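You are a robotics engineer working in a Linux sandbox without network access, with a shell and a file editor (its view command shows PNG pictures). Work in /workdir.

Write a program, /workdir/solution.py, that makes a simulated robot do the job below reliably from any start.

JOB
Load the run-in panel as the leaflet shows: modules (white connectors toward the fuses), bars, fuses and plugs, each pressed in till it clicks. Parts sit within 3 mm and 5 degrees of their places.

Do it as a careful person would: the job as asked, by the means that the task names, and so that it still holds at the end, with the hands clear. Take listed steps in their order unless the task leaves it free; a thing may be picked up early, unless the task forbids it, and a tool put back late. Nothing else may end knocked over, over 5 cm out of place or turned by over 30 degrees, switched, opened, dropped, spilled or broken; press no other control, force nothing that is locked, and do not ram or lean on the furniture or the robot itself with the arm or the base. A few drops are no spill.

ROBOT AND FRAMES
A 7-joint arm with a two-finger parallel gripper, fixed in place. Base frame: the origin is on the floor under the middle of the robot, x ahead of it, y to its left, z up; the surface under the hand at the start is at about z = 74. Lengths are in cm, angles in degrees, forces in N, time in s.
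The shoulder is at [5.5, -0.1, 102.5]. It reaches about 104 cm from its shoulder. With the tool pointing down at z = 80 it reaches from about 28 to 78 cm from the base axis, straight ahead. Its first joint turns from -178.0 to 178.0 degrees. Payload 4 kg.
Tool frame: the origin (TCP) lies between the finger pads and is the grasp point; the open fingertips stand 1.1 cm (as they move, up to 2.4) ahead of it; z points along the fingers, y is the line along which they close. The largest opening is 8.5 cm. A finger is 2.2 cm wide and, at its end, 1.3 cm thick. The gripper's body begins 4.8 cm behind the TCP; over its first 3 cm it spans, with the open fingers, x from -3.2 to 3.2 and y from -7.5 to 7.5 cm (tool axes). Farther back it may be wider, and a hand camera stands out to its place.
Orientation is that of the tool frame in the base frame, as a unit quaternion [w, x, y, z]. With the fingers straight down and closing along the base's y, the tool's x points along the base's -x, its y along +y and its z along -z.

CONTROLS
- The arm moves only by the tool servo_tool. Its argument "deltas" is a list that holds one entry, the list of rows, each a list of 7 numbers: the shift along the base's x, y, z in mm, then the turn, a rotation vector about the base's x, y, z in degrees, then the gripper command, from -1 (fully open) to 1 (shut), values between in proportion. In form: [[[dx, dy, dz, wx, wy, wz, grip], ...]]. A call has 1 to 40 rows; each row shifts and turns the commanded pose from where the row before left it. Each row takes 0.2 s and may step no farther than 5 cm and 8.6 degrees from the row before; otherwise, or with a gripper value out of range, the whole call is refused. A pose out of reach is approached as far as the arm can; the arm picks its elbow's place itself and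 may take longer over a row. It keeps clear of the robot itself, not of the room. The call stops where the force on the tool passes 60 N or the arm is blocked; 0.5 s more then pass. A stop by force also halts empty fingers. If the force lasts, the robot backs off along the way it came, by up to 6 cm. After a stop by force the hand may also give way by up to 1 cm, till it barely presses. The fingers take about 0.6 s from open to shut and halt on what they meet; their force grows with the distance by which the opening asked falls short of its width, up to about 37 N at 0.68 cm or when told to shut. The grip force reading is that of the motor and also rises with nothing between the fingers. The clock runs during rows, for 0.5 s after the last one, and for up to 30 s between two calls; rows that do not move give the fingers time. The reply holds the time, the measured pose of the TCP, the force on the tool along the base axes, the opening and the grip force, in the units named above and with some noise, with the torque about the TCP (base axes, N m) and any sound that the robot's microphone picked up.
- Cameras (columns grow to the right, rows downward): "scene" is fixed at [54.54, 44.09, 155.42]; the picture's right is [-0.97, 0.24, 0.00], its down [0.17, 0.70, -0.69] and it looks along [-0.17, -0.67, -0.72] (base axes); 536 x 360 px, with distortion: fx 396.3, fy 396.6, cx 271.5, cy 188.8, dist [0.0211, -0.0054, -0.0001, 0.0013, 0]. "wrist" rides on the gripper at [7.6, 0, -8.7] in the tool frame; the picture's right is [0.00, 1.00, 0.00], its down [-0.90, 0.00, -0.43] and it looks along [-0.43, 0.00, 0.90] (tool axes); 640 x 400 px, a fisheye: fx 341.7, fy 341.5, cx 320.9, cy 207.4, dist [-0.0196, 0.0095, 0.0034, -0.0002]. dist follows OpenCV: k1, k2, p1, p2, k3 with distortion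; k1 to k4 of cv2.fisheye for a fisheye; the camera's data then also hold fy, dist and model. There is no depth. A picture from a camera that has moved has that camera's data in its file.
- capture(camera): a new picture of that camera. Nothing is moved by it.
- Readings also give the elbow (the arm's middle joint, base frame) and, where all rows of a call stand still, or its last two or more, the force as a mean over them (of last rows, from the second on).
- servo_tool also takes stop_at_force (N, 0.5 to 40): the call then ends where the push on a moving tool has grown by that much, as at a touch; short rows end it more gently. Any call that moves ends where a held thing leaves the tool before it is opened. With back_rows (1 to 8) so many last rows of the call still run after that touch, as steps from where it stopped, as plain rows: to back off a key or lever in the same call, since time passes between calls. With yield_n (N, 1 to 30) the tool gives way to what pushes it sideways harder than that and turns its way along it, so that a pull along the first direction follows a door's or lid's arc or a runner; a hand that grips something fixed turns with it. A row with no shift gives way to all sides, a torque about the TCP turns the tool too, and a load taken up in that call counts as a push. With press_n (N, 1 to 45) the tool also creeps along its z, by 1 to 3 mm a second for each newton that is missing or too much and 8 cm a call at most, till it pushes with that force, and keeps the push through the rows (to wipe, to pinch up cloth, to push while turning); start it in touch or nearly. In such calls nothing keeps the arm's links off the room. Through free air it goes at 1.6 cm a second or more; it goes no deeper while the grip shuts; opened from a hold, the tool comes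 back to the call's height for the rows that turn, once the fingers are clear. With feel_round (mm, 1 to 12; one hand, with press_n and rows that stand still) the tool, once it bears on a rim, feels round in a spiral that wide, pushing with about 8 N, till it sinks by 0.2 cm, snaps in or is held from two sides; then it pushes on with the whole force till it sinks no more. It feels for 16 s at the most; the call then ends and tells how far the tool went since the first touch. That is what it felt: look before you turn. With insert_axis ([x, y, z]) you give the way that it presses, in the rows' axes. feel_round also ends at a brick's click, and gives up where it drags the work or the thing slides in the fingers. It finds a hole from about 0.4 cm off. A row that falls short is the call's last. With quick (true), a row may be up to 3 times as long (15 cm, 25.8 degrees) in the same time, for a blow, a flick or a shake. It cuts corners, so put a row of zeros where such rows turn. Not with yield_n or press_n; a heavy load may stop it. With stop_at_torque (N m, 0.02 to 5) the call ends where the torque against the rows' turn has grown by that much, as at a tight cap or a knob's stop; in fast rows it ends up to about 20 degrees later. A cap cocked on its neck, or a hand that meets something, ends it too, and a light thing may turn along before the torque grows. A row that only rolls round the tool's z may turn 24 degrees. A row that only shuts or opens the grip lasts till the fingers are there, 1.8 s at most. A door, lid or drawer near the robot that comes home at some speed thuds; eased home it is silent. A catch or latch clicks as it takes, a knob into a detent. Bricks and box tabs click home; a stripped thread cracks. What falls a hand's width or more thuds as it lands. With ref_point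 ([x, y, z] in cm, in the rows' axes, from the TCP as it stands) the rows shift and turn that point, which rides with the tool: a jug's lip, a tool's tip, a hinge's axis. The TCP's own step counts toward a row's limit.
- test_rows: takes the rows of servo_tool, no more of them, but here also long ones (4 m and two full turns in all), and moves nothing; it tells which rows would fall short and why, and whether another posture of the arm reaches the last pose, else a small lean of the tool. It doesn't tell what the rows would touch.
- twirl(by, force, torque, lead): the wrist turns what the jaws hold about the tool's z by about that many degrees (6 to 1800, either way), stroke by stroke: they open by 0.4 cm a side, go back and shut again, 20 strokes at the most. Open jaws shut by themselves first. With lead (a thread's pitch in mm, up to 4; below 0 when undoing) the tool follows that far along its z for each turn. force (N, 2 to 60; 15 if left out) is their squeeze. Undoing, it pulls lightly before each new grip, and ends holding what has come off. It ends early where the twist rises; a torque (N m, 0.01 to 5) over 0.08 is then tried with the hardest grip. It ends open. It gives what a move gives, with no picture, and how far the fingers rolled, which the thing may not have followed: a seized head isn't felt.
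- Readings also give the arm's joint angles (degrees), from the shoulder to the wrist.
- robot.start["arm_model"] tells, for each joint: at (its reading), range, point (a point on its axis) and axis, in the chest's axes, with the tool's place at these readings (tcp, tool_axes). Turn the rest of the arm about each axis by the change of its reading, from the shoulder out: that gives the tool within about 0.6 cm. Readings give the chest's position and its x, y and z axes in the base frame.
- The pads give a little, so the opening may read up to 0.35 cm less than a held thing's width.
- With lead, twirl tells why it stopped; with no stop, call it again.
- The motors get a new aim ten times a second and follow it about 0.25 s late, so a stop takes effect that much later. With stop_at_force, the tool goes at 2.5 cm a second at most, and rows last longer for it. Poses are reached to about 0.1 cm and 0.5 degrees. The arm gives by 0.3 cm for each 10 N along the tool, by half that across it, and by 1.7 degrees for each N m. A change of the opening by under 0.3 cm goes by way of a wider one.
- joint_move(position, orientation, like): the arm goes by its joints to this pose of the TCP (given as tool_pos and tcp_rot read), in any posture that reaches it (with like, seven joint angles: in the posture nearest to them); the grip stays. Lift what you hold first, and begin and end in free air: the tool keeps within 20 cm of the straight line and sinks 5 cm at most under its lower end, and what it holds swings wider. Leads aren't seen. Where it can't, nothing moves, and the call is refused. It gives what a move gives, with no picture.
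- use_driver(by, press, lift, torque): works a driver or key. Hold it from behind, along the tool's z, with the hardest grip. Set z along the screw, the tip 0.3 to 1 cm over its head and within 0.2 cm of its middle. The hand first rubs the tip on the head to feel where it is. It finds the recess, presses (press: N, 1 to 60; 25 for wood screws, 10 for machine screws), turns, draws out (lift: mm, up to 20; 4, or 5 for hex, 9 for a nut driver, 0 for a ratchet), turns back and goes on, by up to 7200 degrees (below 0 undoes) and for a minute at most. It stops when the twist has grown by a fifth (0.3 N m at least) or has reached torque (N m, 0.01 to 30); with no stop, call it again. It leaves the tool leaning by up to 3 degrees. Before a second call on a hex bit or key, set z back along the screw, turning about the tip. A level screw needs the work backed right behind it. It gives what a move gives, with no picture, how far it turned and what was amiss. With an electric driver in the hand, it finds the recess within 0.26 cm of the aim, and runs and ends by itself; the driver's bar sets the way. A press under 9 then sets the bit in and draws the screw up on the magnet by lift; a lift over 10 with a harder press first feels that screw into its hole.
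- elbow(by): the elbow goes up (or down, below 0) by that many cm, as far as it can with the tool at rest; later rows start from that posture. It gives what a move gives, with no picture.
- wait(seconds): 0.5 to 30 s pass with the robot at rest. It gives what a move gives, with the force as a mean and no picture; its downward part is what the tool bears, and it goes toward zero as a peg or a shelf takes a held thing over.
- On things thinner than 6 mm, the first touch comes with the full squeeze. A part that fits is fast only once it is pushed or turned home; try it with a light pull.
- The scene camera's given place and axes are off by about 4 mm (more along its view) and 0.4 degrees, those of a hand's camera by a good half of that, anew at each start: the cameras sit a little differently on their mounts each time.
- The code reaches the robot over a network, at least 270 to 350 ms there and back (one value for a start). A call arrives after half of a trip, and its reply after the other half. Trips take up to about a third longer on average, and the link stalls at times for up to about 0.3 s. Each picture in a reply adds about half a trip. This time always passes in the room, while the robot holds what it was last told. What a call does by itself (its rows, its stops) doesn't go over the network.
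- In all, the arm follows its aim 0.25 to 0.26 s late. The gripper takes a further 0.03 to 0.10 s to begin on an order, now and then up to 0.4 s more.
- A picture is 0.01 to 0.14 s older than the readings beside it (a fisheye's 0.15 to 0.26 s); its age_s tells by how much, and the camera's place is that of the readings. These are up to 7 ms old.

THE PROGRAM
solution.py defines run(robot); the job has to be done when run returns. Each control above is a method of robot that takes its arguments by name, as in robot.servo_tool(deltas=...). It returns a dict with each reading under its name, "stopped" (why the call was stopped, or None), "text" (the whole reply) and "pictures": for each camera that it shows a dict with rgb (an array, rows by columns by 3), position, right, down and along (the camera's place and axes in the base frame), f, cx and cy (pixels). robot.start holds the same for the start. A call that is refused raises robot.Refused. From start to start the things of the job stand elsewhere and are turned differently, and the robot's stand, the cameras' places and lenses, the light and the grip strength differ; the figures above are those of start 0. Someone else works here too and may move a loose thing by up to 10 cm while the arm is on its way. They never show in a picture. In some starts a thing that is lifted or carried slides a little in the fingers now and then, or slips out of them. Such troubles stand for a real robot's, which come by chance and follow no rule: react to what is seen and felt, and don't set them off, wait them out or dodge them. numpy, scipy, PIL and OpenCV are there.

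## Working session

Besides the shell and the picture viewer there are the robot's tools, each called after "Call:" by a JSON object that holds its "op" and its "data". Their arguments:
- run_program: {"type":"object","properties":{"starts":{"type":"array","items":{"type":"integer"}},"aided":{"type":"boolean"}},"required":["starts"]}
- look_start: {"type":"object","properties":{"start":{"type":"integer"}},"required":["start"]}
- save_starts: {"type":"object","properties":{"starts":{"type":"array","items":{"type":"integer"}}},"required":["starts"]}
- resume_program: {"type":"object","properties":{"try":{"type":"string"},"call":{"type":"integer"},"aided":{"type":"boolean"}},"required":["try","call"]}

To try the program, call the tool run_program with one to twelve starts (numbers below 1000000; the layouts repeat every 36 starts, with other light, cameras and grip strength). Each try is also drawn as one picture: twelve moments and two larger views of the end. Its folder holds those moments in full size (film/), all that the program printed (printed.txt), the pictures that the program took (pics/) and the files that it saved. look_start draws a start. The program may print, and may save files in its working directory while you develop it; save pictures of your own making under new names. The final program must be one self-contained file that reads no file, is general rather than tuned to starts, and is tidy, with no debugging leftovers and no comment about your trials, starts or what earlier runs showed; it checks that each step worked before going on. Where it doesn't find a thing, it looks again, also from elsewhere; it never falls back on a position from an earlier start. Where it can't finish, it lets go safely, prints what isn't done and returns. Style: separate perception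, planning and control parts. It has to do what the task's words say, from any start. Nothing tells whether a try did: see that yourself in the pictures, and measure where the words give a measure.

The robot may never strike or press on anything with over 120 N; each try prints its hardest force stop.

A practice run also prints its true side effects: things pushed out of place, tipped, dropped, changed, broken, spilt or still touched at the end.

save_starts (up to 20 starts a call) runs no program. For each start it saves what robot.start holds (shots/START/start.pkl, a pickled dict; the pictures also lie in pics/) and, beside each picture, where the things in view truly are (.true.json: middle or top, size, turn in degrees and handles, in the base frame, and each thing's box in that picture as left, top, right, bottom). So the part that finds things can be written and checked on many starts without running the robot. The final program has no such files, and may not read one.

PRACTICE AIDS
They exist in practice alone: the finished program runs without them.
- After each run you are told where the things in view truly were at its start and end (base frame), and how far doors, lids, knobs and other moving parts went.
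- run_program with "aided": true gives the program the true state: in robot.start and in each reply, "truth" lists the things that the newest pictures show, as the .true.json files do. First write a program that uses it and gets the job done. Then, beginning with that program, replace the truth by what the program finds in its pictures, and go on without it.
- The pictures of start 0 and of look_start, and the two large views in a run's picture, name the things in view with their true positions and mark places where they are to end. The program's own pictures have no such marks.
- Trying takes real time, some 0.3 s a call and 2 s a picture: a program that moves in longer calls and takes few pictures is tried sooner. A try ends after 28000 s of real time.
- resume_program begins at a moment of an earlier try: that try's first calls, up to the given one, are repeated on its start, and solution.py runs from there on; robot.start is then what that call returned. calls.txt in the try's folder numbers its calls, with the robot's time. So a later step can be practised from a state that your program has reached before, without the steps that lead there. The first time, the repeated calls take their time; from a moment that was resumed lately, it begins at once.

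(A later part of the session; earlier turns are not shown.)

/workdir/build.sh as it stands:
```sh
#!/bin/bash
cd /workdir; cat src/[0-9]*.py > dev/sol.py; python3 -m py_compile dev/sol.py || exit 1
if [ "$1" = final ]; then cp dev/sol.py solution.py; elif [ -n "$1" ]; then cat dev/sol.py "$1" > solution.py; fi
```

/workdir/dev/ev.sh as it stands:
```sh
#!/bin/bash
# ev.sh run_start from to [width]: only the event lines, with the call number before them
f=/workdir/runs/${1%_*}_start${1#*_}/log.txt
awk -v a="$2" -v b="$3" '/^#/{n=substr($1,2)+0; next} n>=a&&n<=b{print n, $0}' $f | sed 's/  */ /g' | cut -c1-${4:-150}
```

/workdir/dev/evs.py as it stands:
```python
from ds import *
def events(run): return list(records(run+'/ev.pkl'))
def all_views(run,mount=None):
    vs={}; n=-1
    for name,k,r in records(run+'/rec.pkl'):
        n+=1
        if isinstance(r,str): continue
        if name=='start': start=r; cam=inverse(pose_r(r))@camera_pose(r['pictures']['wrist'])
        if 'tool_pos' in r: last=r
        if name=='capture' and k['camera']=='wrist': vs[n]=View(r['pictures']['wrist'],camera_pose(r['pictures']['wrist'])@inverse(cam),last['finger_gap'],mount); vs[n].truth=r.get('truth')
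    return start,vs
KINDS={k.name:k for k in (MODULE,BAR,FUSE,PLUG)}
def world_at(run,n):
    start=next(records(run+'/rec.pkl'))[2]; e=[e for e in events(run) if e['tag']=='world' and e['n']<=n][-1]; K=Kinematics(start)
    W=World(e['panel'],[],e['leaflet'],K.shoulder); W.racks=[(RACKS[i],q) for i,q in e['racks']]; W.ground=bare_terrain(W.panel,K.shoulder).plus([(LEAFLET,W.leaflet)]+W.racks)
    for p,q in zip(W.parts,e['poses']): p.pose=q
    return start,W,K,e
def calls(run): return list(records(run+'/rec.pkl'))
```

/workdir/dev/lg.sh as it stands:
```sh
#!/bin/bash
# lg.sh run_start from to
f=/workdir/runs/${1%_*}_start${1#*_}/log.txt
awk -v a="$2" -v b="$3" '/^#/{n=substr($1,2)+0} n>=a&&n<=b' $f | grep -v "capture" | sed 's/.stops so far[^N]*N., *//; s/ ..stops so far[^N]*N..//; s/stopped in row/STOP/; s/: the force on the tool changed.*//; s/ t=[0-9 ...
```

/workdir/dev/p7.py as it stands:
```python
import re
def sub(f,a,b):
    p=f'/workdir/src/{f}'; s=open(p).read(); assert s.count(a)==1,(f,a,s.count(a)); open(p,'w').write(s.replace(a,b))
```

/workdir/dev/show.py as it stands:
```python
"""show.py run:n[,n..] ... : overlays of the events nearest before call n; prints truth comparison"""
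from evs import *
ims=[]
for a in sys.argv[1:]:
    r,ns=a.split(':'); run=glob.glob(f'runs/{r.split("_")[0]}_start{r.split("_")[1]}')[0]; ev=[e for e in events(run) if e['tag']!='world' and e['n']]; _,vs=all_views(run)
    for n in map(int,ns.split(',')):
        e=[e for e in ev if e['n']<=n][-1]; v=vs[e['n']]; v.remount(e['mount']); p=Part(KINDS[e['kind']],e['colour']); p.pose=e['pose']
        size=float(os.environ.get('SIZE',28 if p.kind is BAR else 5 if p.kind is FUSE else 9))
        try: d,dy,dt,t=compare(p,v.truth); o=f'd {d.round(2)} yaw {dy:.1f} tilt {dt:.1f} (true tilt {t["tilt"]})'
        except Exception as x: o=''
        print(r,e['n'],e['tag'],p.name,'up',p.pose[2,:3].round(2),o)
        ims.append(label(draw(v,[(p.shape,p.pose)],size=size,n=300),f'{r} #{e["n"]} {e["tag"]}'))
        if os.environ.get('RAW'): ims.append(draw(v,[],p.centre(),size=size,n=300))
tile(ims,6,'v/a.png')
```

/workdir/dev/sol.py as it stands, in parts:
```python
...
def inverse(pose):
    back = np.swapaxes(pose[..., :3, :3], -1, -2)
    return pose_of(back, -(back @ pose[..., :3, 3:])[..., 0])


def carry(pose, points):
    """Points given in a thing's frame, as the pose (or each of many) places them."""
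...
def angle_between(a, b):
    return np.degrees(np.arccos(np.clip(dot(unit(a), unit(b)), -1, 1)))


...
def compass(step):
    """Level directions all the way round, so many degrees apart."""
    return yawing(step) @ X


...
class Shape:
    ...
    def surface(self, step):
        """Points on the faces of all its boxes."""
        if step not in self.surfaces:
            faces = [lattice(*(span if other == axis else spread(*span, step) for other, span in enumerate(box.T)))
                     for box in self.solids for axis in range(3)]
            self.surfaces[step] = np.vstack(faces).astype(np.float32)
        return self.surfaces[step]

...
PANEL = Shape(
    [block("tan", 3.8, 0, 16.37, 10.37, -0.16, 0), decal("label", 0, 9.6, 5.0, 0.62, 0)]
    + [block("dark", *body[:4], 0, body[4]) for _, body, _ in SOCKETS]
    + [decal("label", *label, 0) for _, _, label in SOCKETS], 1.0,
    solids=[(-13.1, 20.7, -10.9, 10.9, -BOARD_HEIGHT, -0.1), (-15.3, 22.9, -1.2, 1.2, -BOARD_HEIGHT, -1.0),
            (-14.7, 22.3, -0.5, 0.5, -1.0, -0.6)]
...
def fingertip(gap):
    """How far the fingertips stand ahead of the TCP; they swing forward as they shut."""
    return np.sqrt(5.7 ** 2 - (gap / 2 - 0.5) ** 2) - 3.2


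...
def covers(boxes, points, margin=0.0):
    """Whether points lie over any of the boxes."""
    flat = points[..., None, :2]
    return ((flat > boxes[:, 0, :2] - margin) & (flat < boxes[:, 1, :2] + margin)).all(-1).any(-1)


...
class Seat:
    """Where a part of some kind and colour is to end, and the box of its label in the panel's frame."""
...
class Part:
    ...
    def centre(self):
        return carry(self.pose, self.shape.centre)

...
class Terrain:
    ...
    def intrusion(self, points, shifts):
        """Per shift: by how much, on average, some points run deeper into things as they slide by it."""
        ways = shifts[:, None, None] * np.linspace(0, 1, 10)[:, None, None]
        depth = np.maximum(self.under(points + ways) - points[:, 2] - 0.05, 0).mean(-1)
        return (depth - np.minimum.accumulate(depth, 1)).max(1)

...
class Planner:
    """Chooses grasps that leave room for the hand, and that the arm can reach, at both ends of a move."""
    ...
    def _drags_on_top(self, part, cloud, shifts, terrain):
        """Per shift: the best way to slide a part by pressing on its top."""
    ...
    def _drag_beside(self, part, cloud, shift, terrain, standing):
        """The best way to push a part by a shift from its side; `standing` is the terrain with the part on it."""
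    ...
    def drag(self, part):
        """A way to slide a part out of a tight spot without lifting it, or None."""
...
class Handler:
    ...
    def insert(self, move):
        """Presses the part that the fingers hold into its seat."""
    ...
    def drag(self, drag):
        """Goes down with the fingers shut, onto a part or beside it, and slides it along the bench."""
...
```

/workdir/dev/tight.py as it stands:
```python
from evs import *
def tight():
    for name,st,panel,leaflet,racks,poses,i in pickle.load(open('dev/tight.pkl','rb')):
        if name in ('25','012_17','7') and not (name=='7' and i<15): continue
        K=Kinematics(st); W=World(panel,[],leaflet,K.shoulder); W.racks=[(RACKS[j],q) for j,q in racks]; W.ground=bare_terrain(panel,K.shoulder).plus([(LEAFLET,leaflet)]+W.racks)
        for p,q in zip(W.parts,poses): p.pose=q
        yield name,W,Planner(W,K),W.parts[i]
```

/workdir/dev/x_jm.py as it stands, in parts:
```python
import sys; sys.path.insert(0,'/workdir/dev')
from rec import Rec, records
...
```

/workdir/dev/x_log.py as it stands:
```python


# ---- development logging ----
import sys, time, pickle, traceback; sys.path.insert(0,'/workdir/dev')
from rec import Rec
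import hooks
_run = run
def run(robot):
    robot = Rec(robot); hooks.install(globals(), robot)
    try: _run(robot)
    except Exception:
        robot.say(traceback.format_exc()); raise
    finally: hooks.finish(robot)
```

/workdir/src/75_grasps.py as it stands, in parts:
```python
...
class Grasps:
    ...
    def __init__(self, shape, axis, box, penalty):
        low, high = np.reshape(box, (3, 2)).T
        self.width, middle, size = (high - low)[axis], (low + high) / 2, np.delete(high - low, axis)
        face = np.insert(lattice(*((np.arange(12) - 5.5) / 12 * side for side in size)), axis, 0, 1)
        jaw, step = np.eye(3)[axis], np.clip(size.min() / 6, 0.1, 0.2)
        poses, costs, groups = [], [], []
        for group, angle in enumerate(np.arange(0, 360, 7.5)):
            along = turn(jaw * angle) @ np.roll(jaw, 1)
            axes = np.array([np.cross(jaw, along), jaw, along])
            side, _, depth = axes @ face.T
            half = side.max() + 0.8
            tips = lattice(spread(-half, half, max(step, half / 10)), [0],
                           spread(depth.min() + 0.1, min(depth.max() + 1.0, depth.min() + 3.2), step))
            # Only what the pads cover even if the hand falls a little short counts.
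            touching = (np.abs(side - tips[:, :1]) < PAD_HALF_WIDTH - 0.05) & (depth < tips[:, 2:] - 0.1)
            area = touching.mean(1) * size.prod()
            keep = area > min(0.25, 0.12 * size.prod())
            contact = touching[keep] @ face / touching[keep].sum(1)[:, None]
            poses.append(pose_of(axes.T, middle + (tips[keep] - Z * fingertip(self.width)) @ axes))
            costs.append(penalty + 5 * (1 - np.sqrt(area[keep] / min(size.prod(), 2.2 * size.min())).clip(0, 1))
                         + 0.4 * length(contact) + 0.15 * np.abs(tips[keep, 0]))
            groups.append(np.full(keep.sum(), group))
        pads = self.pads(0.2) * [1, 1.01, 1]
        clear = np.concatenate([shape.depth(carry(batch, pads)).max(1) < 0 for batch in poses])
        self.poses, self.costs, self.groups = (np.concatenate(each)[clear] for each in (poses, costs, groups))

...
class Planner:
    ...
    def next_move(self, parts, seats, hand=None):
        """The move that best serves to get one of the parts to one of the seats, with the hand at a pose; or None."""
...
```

```bash
cd /workdir; for s in 48 49 50 51 52 54 55 56 57; do echo "== $s $(tail -1 runs/016_start$s/log.txt | cut -c1-100)"; dev/ev.sh 016_$s 0 2000 130 | grep -E "PRINT|DRAG|HINTS|False" | grep -v "INSERTED\|loaded"; done
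```

```text
== 48 END cpu 178s mem 274MB real 1565s
281 PRINT bar: it slipped out of the fingers; trying again
336 PRINT bar: it slipped out of the fingers; trying again
== 49 END cpu 155s mem 270MB real 1402s
92 PRINT green module: it slipped out of the fingers; trying again
419 PRINT purple fuse: it slipped out of the fingers; trying again
== 50 END cpu 311s mem 277MB real 1684s
471 PRINT white plug: it has slid too far in the fingers; trying again
== 51 END cpu 160s mem 278MB real 1422s
231 PRINT red module: the fingers met something on their way down; trying again
== 52 END cpu 165s mem 277MB real 1505s
86 CONFIRM green module False [0. 0. 0.] [0. 0. 0.] share 0.05 up [0.32 0.07 0.94] 0.7s
== 54 END cpu 167s mem 277MB real 1468s
126 CONFIRM blue module False [0. 0. 0.] [0. 0. 0.] share 0.04 up [0.31 0.03 0.95] 1.0s
231 PRINT red module: it slipped out of the fingers; trying again
== 55 END cpu 160s mem 276MB real 1383s
== 56 END cpu 222s mem 278MB real 1781s
48 PRINT green module: it slipped out of the fingers; trying again
310 PRINT bar: it slipped out of the fingers; trying again
350 PRINT bar: the fingers met something on their way down; trying again
366 PRINT bar: the fingers met something on their way down; trying again
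381 PRINT bar: the fingers met something on their way down; trying again
403 CONFIRM bar False [0. 0. 0.] [0. 0. 0.] share 0.30 up [0. 1. 0.] 0.8s
419 PRINT bar: the fingers met something on their way down; trying again
433 PRINT bar: the fingers met something on their way down; trying again
497 PRINT pink fuse: the fingers didn't close on it as they should; trying again
523 PRINT pink fuse: it slipped out of the fingers; trying again
== 57 END cpu 234s mem 277MB real 1717s
179 PRINT red module: it slipped out of the fingers; trying again
214 PRINT red module: it slipped out of the fingers; trying again
384 PRINT bar: the fingers didn't close on it as they should; trying again
439 PRINT pink fuse: there is no way to take it; trying again
```

```bash
cd /workdir && dev/ev.sh 016_56 310 460 150 | grep -v "^[0-9]* PLAN.*0\.[0-9]s$" | cut -c1-150; dev/lg.sh 016_56 346 350 170; dev/lg.sh 016_56 363 366 170; dev/ev.sh 016_57 432 470 150;  RAW=1 OMP_NUM_THREADS=1 python3 dev/show.py 016_56:346,362,415 016_57:384,446,452
```

```text
310 PRINT bar: it slipped out of the fingers; trying again
318 SEARCH 1s [('bar', [24.6, -15.1, -0.3])]
321 CONFIRM bar True [0.04 0.03 0.01] [0. 0. 0.] share 0.69 up [-0. -0. 1.] 0.7s
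334 INHAND bar share 0.67 d [0.06 0.03 0. ] rot [-0. -1. -0.]
336 INSERTED bar [-0. 0.06 0.13] [ 0.1 -0.7 -0. ] True 11
341 SITS bar True [ 0.05 -0.01 0.01] [-0.1 0.2 -0.2] share 0.71
341 PLAN bar at [ 24.6 -15.1 -0.3] -> ASIDE [ 44.7 -15.5 -0.1] cost 7.4 w 4.0 spare 0.65 lean [2, 23] 1.6s
347 CONFIRM bar True [ 0.07 -0.08 0.01] [ 3.9 0. -0. ] share 0.83 up [-0.04 0.89 -0.45] 0.8s
347 PLAN bar at [ 24.7 -15.1 -0.4] -> ASIDE [ 44.7 -15.5 -0.1] cost 8.2 w 4.0 spare 0.65 lean [4, 30] 1.0s
350 PRINT bar: the fingers met something on their way down; trying again
359 SEARCH 1s [('bar', [24.7, -15.2, -0.5])]
359 PLAN bar at [ 24.7 -15.2 -0.5] -> ASIDE [ 44.7 -15.5 -0.1] cost 8.5 w 4.0 spare 0.65 lean [6, 23] 1.4s
363 CONFIRM bar True [ 0.04 0.07 -0.01] [0.1 0. 0.2] share 0.57 up [-0.04 0.95 -0.3 ] 1.3s
363 PLAN bar at [ 24.7 -15.2 -0.4] -> ASIDE [ 44.7 -15.5 -0.1] cost 7.4 w 4.0 spare 0.65 lean [3, 15] 1.7s
366 PRINT bar: the fingers met something on their way down; trying again
374 SEARCH 1s [('bar', [24.6, -15.1, -0.4])]
374 PLAN bar at [ 24.6 -15.1 -0.4] -> ASIDE [ 44.7 -15.5 -0.1] cost 8.9 w 4.0 spare 0.65 lean [2, 23] 1.2s
378 CONFIRM bar True [ 0.03 -0.03 0.02] [-0.9 -0.1 -0.4] share 0.68 up [-0.04 0.93 -0.37] 0.8s
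378 PLAN bar at [ 24.6 -15.2 -0.4] -> ASIDE [ 44.7 -15.5 -0.1] cost 8.7 w 4.0 spare 0.65 lean [2, 23] 1.2s
381 PRINT bar: the fingers met something on their way down; trying again
400 SEARCH 13s [('bar', [24.5, -15.6, -0.7]), ('pink fuse', [29.1, 17.0, -1.2]), ('orange fuse', [4.7, 19.6, -1.2]), ('purple fuse', [48.9, 5.7, -1.2]
400 PLAN bar at [ 24.5 -15.6 -0.7] -> ASIDE [ 44.7 -15.5 -0.1] cost 8.4 w 4.0 spare 0.65 lean [23, 23] 1.6s
403 CONFIRM bar False [0. 0. 0.] [0. 0. 0.] share 0.30 up [0. 1. 0.] 0.8s
409 SEARCH 1s [('bar', [24.7, -15.2, -0.4])]
409 PLAN bar at [ 24.7 -15.2 -0.4] -> ASIDE [ 44.7 -15.5 -0.1] cost 9.0 w 4.0 spare 0.65 lean [2, 23] 1.7s
416 CONFIRM bar True [-0.03 -0.01 0. ] [-0.7 -0.1 -0.2] share 0.63 up [-0.04 0.93 -0.36] 1.5s
416 PLAN bar at [ 24.6 -15.2 -0.4] -> ASIDE [ 44.7 -15.5 -0.1] cost 8.7 w 4.0 spare 0.65 lean [3, 23] 1.6s
419 PRINT bar: the fingers met something on their way down; trying again
427 SEARCH 1s [('bar', [24.6, -15.4, -0.3])]
427 PLAN bar at [ 24.6 -15.4 -0.3] -> ASIDE [ 44.7 -15.5 -0.1] cost 8.0 w 4.0 spare 0.65 lean [22, 23] 1.7s
429 CONFIRM bar True [ 0.04 -0.37 -0.04] [-0.5 -0.6 2.3] share 0.54 up [-0. 1. -0.] 1.4s
429 PLAN bar at [ 24.6 -15.4 -0.7] -> ASIDE [ 44.7 -15.5 -0.1] cost 8.4 w 4.0 spare 0.65 lean [22, 23] 1.6s
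433 PRINT bar: the fingers met something on their way down; trying again
441 SEARCH 1s [('bar', [24.7, -14.9, -0.6])]
441 PLAN bar at [ 24.7 -14.9 -0.6] -> ASIDE [ 37.3 -14.5 -0.1] cost 10.1 w 4.0 spare 0.65 lean [26, 45] 2.0s
444 CONFIRM bar True [ 0.03 0.14 -0. ] [-0.6 0. 0.4] share 0.64 up [-0.04 0.95 -0.32] 1.6s
444 PLAN bar at [ 24.7 -15. -0.4] -> ASIDE [ 44.7 -15.5 -0.1] cost 8.9 w 4.0 spare 0.65 lean [19, 38] 1.7s
454 INHAND bar share 0.77 d [ 0.08 0.02 -0.01] rot [ 0.2 3.8 -0.6]
460 PLAN bar at [ 45. -16.5 -0.8] -> seat [ 0. -6.6 2. ] cost 4.9 w 4.0 spare 0.65 lean [60, 30] 7.7s
#346 joint  p=[17.46, -30.36, 81.75] F=[0.7, -0.2, -0.8] gap=8.51 [-46, 28, 35, 128, -34, 33, -134] 
  CONFIRM bar True [ 0.07 -0.08  0.01] [ 3.9  0.  -0. ] share 0.83 up [-0.04  0.89 -0.45] 0.8s
  PLAN bar at [ 24.7 -15.1  -0.4] -> ASIDE [ 44.7 -15.5  -0.1] cost 8.2 w 4.0 spare 0.65 lean [4, 30] 1.0s
#348 servo [0.0, 0.0, 0.0]  p=[17.46, -30.37, 81.71] F=[0.2, -0.5, -0.1] gap=5.33  [
#349 servo [-4.4, 8.6, -20.4] {'f': 6} p=[16.93, -29.46, 79.65] F=[0.5, 0.3, -0.1] gap=5.33  
#350 servo [0.9, 0.5, -25.0] {'f': 5} p=[17.08, -29.43, 77.9] F=[-0.4, 0.4, 1.0] gap=5.33  ['STOP 5
  PRINT bar: the fingers met something on their way down; trying again
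  CONFIRM bar True [ 0.04  0.07 -0.01] [0.1 0.  0.2] share 0.57 up [-0.04  0.95 -0.3 ] 1.3s
  PLAN bar at [ 24.7 -15.2  -0.4] -> ASIDE [ 44.7 -15.5  -0.1] cost 7.4 w 4.0 spare 0.65 lean [3, 15] 1.7s
#364 servo [0.0, 0.0, 0.0]  p=[16.93, -29.5, 81.82] F=[-1.4, 0.4, -0.6] gap=5.31  [
#365 servo [5.3, -8.2, -21.6] {'f': 6} p=[17.38, -30.24, 79.65] F=[0.5, 0.0, -0.3] gap=5.31  
#366 servo [0.9, 0.5, -25.0] {'f': 5} p=[17.35, -30.29, 78.06] F=[0.0, -0.4, 1.6] gap=5.31  ['STOP 5
  PRINT bar: the fingers met something on their way down; trying again
436 SITS bar True [-0.09 0.01 0.02] [ 0.3 -0.5 0. ] share 0.70
436 PLAN pink fuse at [47.3 14.7 -1.2] -> ASIDE [ 46.1 -16.8 -0.6] cost 10.3 w 1.9 spare 0.28 lean [18, 15] 6.6s
439 CONFIRM pink fuse True [0. 0. 0.] [-1.1 -2.5 -0.3] share 0.60 up [ 0.99 0.02 -0.1 ] 0.7s
439 PLAN none pink fuse 2.3s
439 PLAN none pink fuse 2.2s
439 PRINT pink fuse: there is no way to take it; trying again
443 SEARCH 0s [('pink fuse', [47.3, 14.7, -1.2])]
443 PLAN pink fuse at [47.3 14.7 -1.2] -> ASIDE [ 46.1 -16.8 -0.6] cost 9.8 w 1.9 spare 0.28 lean [13, 15] 5.4s
445 CONFIRM pink fuse True [-0. 0.01 -0.01] [ 0.5 -0.3 0.1] share 0.53 up [ 1. -0.01 0.02] 0.7s
445 PLAN pink fuse at [47.3 14.7 -1.2] -> ASIDE [ 46.1 -16.8 -0.6] cost 10.1 w 1.9 spare 0.28 lean [14, 15] 5.3s
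458 INHAND pink fuse share 0.49 d [-0.15 0.01 -0. ] rot [-0. 0.5 0. ]
465 PLAN pink fuse at [ 45.9 -16.5 -1.3] -> ASIDE [ 46.1 -16.8 -0.6] cost 7.8 w 1.9 spare 0.65 lean [0, 0] 6.0s
467 CONFIRM pink fuse True [ 0.13 -0.06 -0.13] [-0.3 0.1 0.2] share 0.65 up [ 1. 0. -0.] 0.5s
467 PLAN pink fuse at [ 45.9 -16.6 -1.1] -> seat [14.1 -6.6 0.8] cost 5.1 w 1.9 spare 0.65 lean [53, 38] 0.2s
470 CONFIRM pink fuse True [-0. -0.01 0.03] [-1.4 -0. -0. ] share 0.63 up [ 1. 0. -0.] 0.8s
016_56 341 sits bar up [0. 0. 1.] d [-0.01  0.02  0.03] yaw -0.0 tilt 0.0 (true tilt 0)
016_56 356 found bar up [-0.04  0.95 -0.3 ] d [ 0.01  0.02 -0.03] yaw 8.3 tilt -6.6 (true tilt 114)
016_56 406 found bar up [-0.04  0.93 -0.37] d [0.01 0.03 0.04] yaw 4.6 tilt -1.0 (true tilt 113)
016_57 378 confirm bar up [-0. -0.  1.] d [-0.06  0.07  0.01] yaw -0.5 tilt 0.0 (true tilt 0)
016_57 445 confirm pink fuse up [ 1.   -0.01  0.02] d [ 0.03  0.06 -0.08] yaw -43.3 tilt -1.3 (true tilt 90)
016_57 445 confirm pink fuse up [ 1.   -0.01  0.02] d [ 0.03  0.06 -0.08] yaw -43.3 tilt -1.3 (true tilt 90)
```

View /workdir/v/a.png

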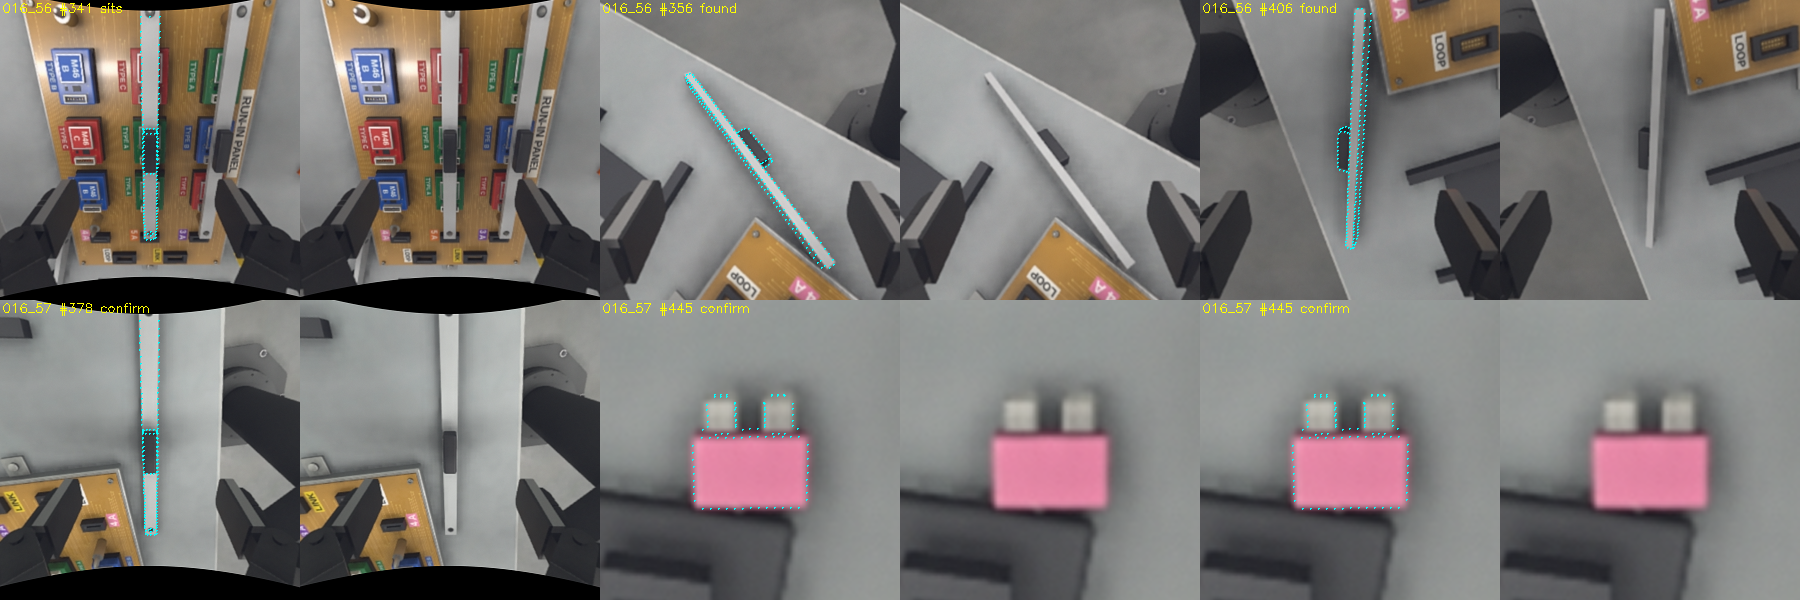

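```bash
cd /workdir && dev/lg.sh 016_57 379 385 170; cat dev/t39.py | head -40; cat > dev/t53.py <<'E'
"""drag totals for the world at run:n"""
from evs import *
r,n=sys.argv[1].split(':'); run=glob.glob(f'runs/{r.split("_")[0]}_start{r.split("_")[1]}')[0]
st,W,K,w=world_at(run,int(n)); P=Planner(W,K)
part=[p for p in W.parts if p.colour==w['colour']][-1]; print(part.name,carry(inverse(W.panel),part.centre()),part.pose[2,:3])
terrain, cloud = W.terrain([part]), carry(part.pose, part.shape.surface(0.2))
print('z',cloud[:,2].min()-W.bench[2,3],cloud[:,2].max()-W.bench[2,3])
shifts = np.vstack([compass(15) * far for far in (2.5, 4.5)])
print('intr',(150*terrain.intrusion(cloud,shifts)).round(1))
print('top',np.array([d.cost for d in P._drags_on_top(part,cloud,shifts,terrain)]).round(1))
print('side',np.array([P._drag_beside(part,cloud,s,terrain,W.terrain()).cost for s in shifts]).round(1))
d=P.drag(part); print(d and (d.cost,d.shift,d.on_top))
E
OMP_NUM_THREADS=1 python3 dev/t53.py 016_57:439
```

```text
#379 servo [0.0, 0.0, 0.0]  p=[12.89, -36.48, 82.46] F=[0.2, -0.1, 0.1] gap=2.51  [
#380 servo [7.5, 6.5, -20.1] {'f': 6} p=[13.67, -35.79, 80.48] F=[0.2, 0.2, -0.1] gap=2.51  
#381 servo [-0.0, 0.0, -25.0] {'f': 5} p=[13.59, -35.83, 77.91] F=[0.0, -0.1, -0.4] gap=2.51  
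#382 servo [-0.0, 0.0, -5.0] {'f': 2.5} p=[13.63, -35.81, 77.47] F=[0.1, -0.4, -0.5] gap=2.51  
#383 servo [0.0, 0.0, 0.0]  p=[13.64, -35.82, 77.49] F=[0.8, 0.5, 0.4] gap=1.0  [
#384 servo [0.0, 0.0, 0.0]  p=[13.64, -35.81, 77.49] F=[0.2, 0.6, 0.3] gap=0.0  [
  PRINT bar: the fingers didn't close on it as they should; trying again
#385 servo [0.0, 0.0, 0.0]  p=[13.64, -35.82, 77.49] F=[-0.3, 0.0, 0.3] gap=2.47  [
from tight import *
ims=[]
for name,W,P,p in tight():
    t=time.time(); d=P.drag(p); I=inverse(W.panel); t=time.time()-t
    if d is None: print(name,'none'); continue
    print(name,p.name,carry(I,p.centre()).round(1),f'cost {d.cost:.1f}','top' if d.on_top else 'side',carry(I@d.tool,Z*fingertip(0)).round(2),round(heading((I@d.tool)[:3,0])),(I[:3,:3]@d.shift).round(1),f'{t:.1f}s')
    g=np.linspace(-9,9,360); c=p.centre(); pts=c+g[None,:,None]*X-g[:,None,None]*Y
    im=cv2.applyColorMap(np.uint8(np.clip((W.terrain().under(pts)-74)*70,0,255)),cv2.COLORMAP_VIRIDIS)[...,::-1].copy()
    f=lambda q:np.int32(np.c_[(q[:,0]-c[0]+9)*20,(9-(q[:,1]-c[1]))*20])
    box=carry(d.tool,np.array([[-1.1,-1.3,0],[1.1,-1.3,0],[1.1,1.3,0],[-1.1,1.3,0]]))
    cv2.polylines(im,[f(box)],True,(255,0,0),2); cv2.polylines(im,[f(box+d.shift)],True,(255,255,255),1); ims.append(label(im,name))
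tile(ims,3,'v/a.png')
pink fuse [47.315 14.683 -1.224] [ 0.994  0.023 -0.104]
z -0.1918906372172131 0.4758891095807627
intr [  0.    0.    0.    0.4  16.9  43.1  73.6 109.9 111.1  87.   43.8  20.6  11.6   6.3   4.    0.    0.    0.    0.    0.    0.    0.    0.    0.    0.    0.    0.    0.4  27.5  52.4  80.7 124.9 146.7
  94.5  42.6  20.1  10.2   6.3   4.    0.    0.    0.    0.    0.    0.    0.    0.    0. ]
top [inf inf inf inf inf inf inf inf inf inf inf inf inf inf inf inf inf inf inf inf inf inf inf inf inf inf inf inf inf inf inf inf inf inf inf inf inf inf inf inf inf inf inf inf inf inf inf inf]
side [inf inf inf inf inf inf inf inf inf inf inf inf inf inf inf inf inf inf inf inf inf inf inf inf inf inf inf inf inf inf inf inf inf inf inf inf inf inf inf inf inf inf inf inf inf inf inf inf]
None
```

```bash
cd /workdir && cat > /tmp/e.py <<'E'
import sys; sys.path.insert(0,'/workdir/dev')
from p7 import sub
sub('75_grasps.py','''        pads = self.pads(0.2) * [1, 1.01, 1]
''','''        # The pads keep a little away from whatever of the part is wider than the hold.
        pads = self.pads(0.2) * [1.22, 1.01, 1] + 0.12 * Z
''')
E
python3 /tmp/e.py; ./build.sh; cat > dev/t54.py <<'E'
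"""replan at run:n"""
from evs import *
for a in sys.argv[1:]:
    r,ns=a.split(':'); run=glob.glob(f'runs/{r.split("_")[0]}_start{r.split("_")[1]}')[0]
    for n in ns.split(','):
        st,W,K,w=world_at(run,int(n)); P=Planner(W,K)
        parts=[p for p in W.parts if p.colour==w['colour'] and p.pose is not None and not covers(PANEL.boxes[:1],carry(inverse(W.panel),p.centre()))]
        seats=[Seat(parts[0].kind,w['colour'],s) for s in w['seats']]; t=time.time(); m=P.next_move(parts,seats,w['hand'])
        if m is None: print(r,n,'none'); continue
        tip=carry(m.grasp,Z*fingertip(m.width))
        print(r,n,m.part.name,'seat' if m.seat else 'aside',f'cost {m.cost:.1f} w {m.width:.1f} tip',tip.round(2),'lean',[round(float(angle_between((q@m.grasp)[:3,2],-Z))) for q in (m.part.pose,m.goal)],f'{time.time()-t:.1f}s')
E
OMP_NUM_THREADS=1 python3 dev/t54.py 016_56:321,347,363,378,416,429,444,460 015_46:482 016_57:378; dev/ev.sh 016_57 376 395 150
```

```text
016_56 321 bar seat cost 0.6 w 1.2 tip [-0.53  0.    0.92] lean [0, 0] 0.8s
016_56 347 bar aside cost 8.1 w 4.0 tip [ 0.   -0.34  1.36] lean [4, 30] 1.0s
016_56 363 bar aside cost 7.5 w 4.0 tip [ 0.   -0.61  1.25] lean [3, 15] 1.5s
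016_56 378 bar aside cost 7.4 w 4.0 tip [ 0.   -0.58  1.42] lean [2, 23] 1.4s
016_56 416 bar aside cost 7.4 w 4.0 tip [ 0.   -0.58  1.42] lean [3, 23] 1.8s
016_56 429 bar aside cost 8.4 w 4.0 tip [ 0.   -0.46  2.15] lean [0, 0] 2.2s
016_56 444 bar aside cost 7.7 w 4.0 tip [ 0.   -0.66  1.06] lean [4, 15] 1.9s
016_56 460 bar seat cost 5.1 w 4.0 tip [0.   0.62 0.92] lean [60, 30] 5.8s
015_46 482 bar seat cost 6.1 w 4.0 tip [0.   0.37 1.23] lean [52, 38] 3.6s
016_57 378 bar seat cost 0.6 w 1.2 tip [-0.53  0.    0.92] lean [0, 0] 1.1s
376 SITS bar True [-0.05 -0. 0.02] [-0.1 -0. -0.1] share 0.69
376 PLAN bar at [ 22. -14. -0.4] -> seat [0. 0. 2.] cost 0.6 w 1.2 spare 0.65 lean [0, 0] 0.9s
378 CONFIRM bar True [ 0.06 -0.06 -0.01] [0. 0. 0.] share 0.71 up [-0. -0. 1.] 1.0s
378 PLAN bar at [ 22.1 -14.1 -0.4] -> seat [0. 0. 2.] cost 0.6 w 1.2 spare 0.65 lean [0, 0] 0.5s
384 PRINT bar: the fingers didn't close on it as they should; trying again
394 SEARCH 1s [('bar', [13.8, -15.1, -0.4])]
394 PLAN bar at [ 13.8 -15.1 -0.4] -> seat [0. 0. 2.] cost 0.8 w 1.2 spare 0.65 lean [0, 0] 0.8s
```

```bash
cd /workdir && cp -r src snap/src_08 && ./build.sh dev/x_log.py; cat > dev/hitch.sh <<'E'
#!/bin/bash
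# hitch.sh 016: the hitches of a batch
for d in /workdir/runs/$1_start*; do s=${d##*start}; echo "== $s $(tail -1 $d/log.txt | cut -c1-60)"; /workdir/dev/ev.sh $1_$s 0 3000 110 | grep -E "PRINT|DRAG|HINTS|False" | grep -v "INSERTED\|loaded" | sed 's/; trying again//; s/\[0. 0. 0.\] \[0. 0. 0.\] //'; done
E
chmod +x dev/hitch.sh
```

```text
(no output)
```

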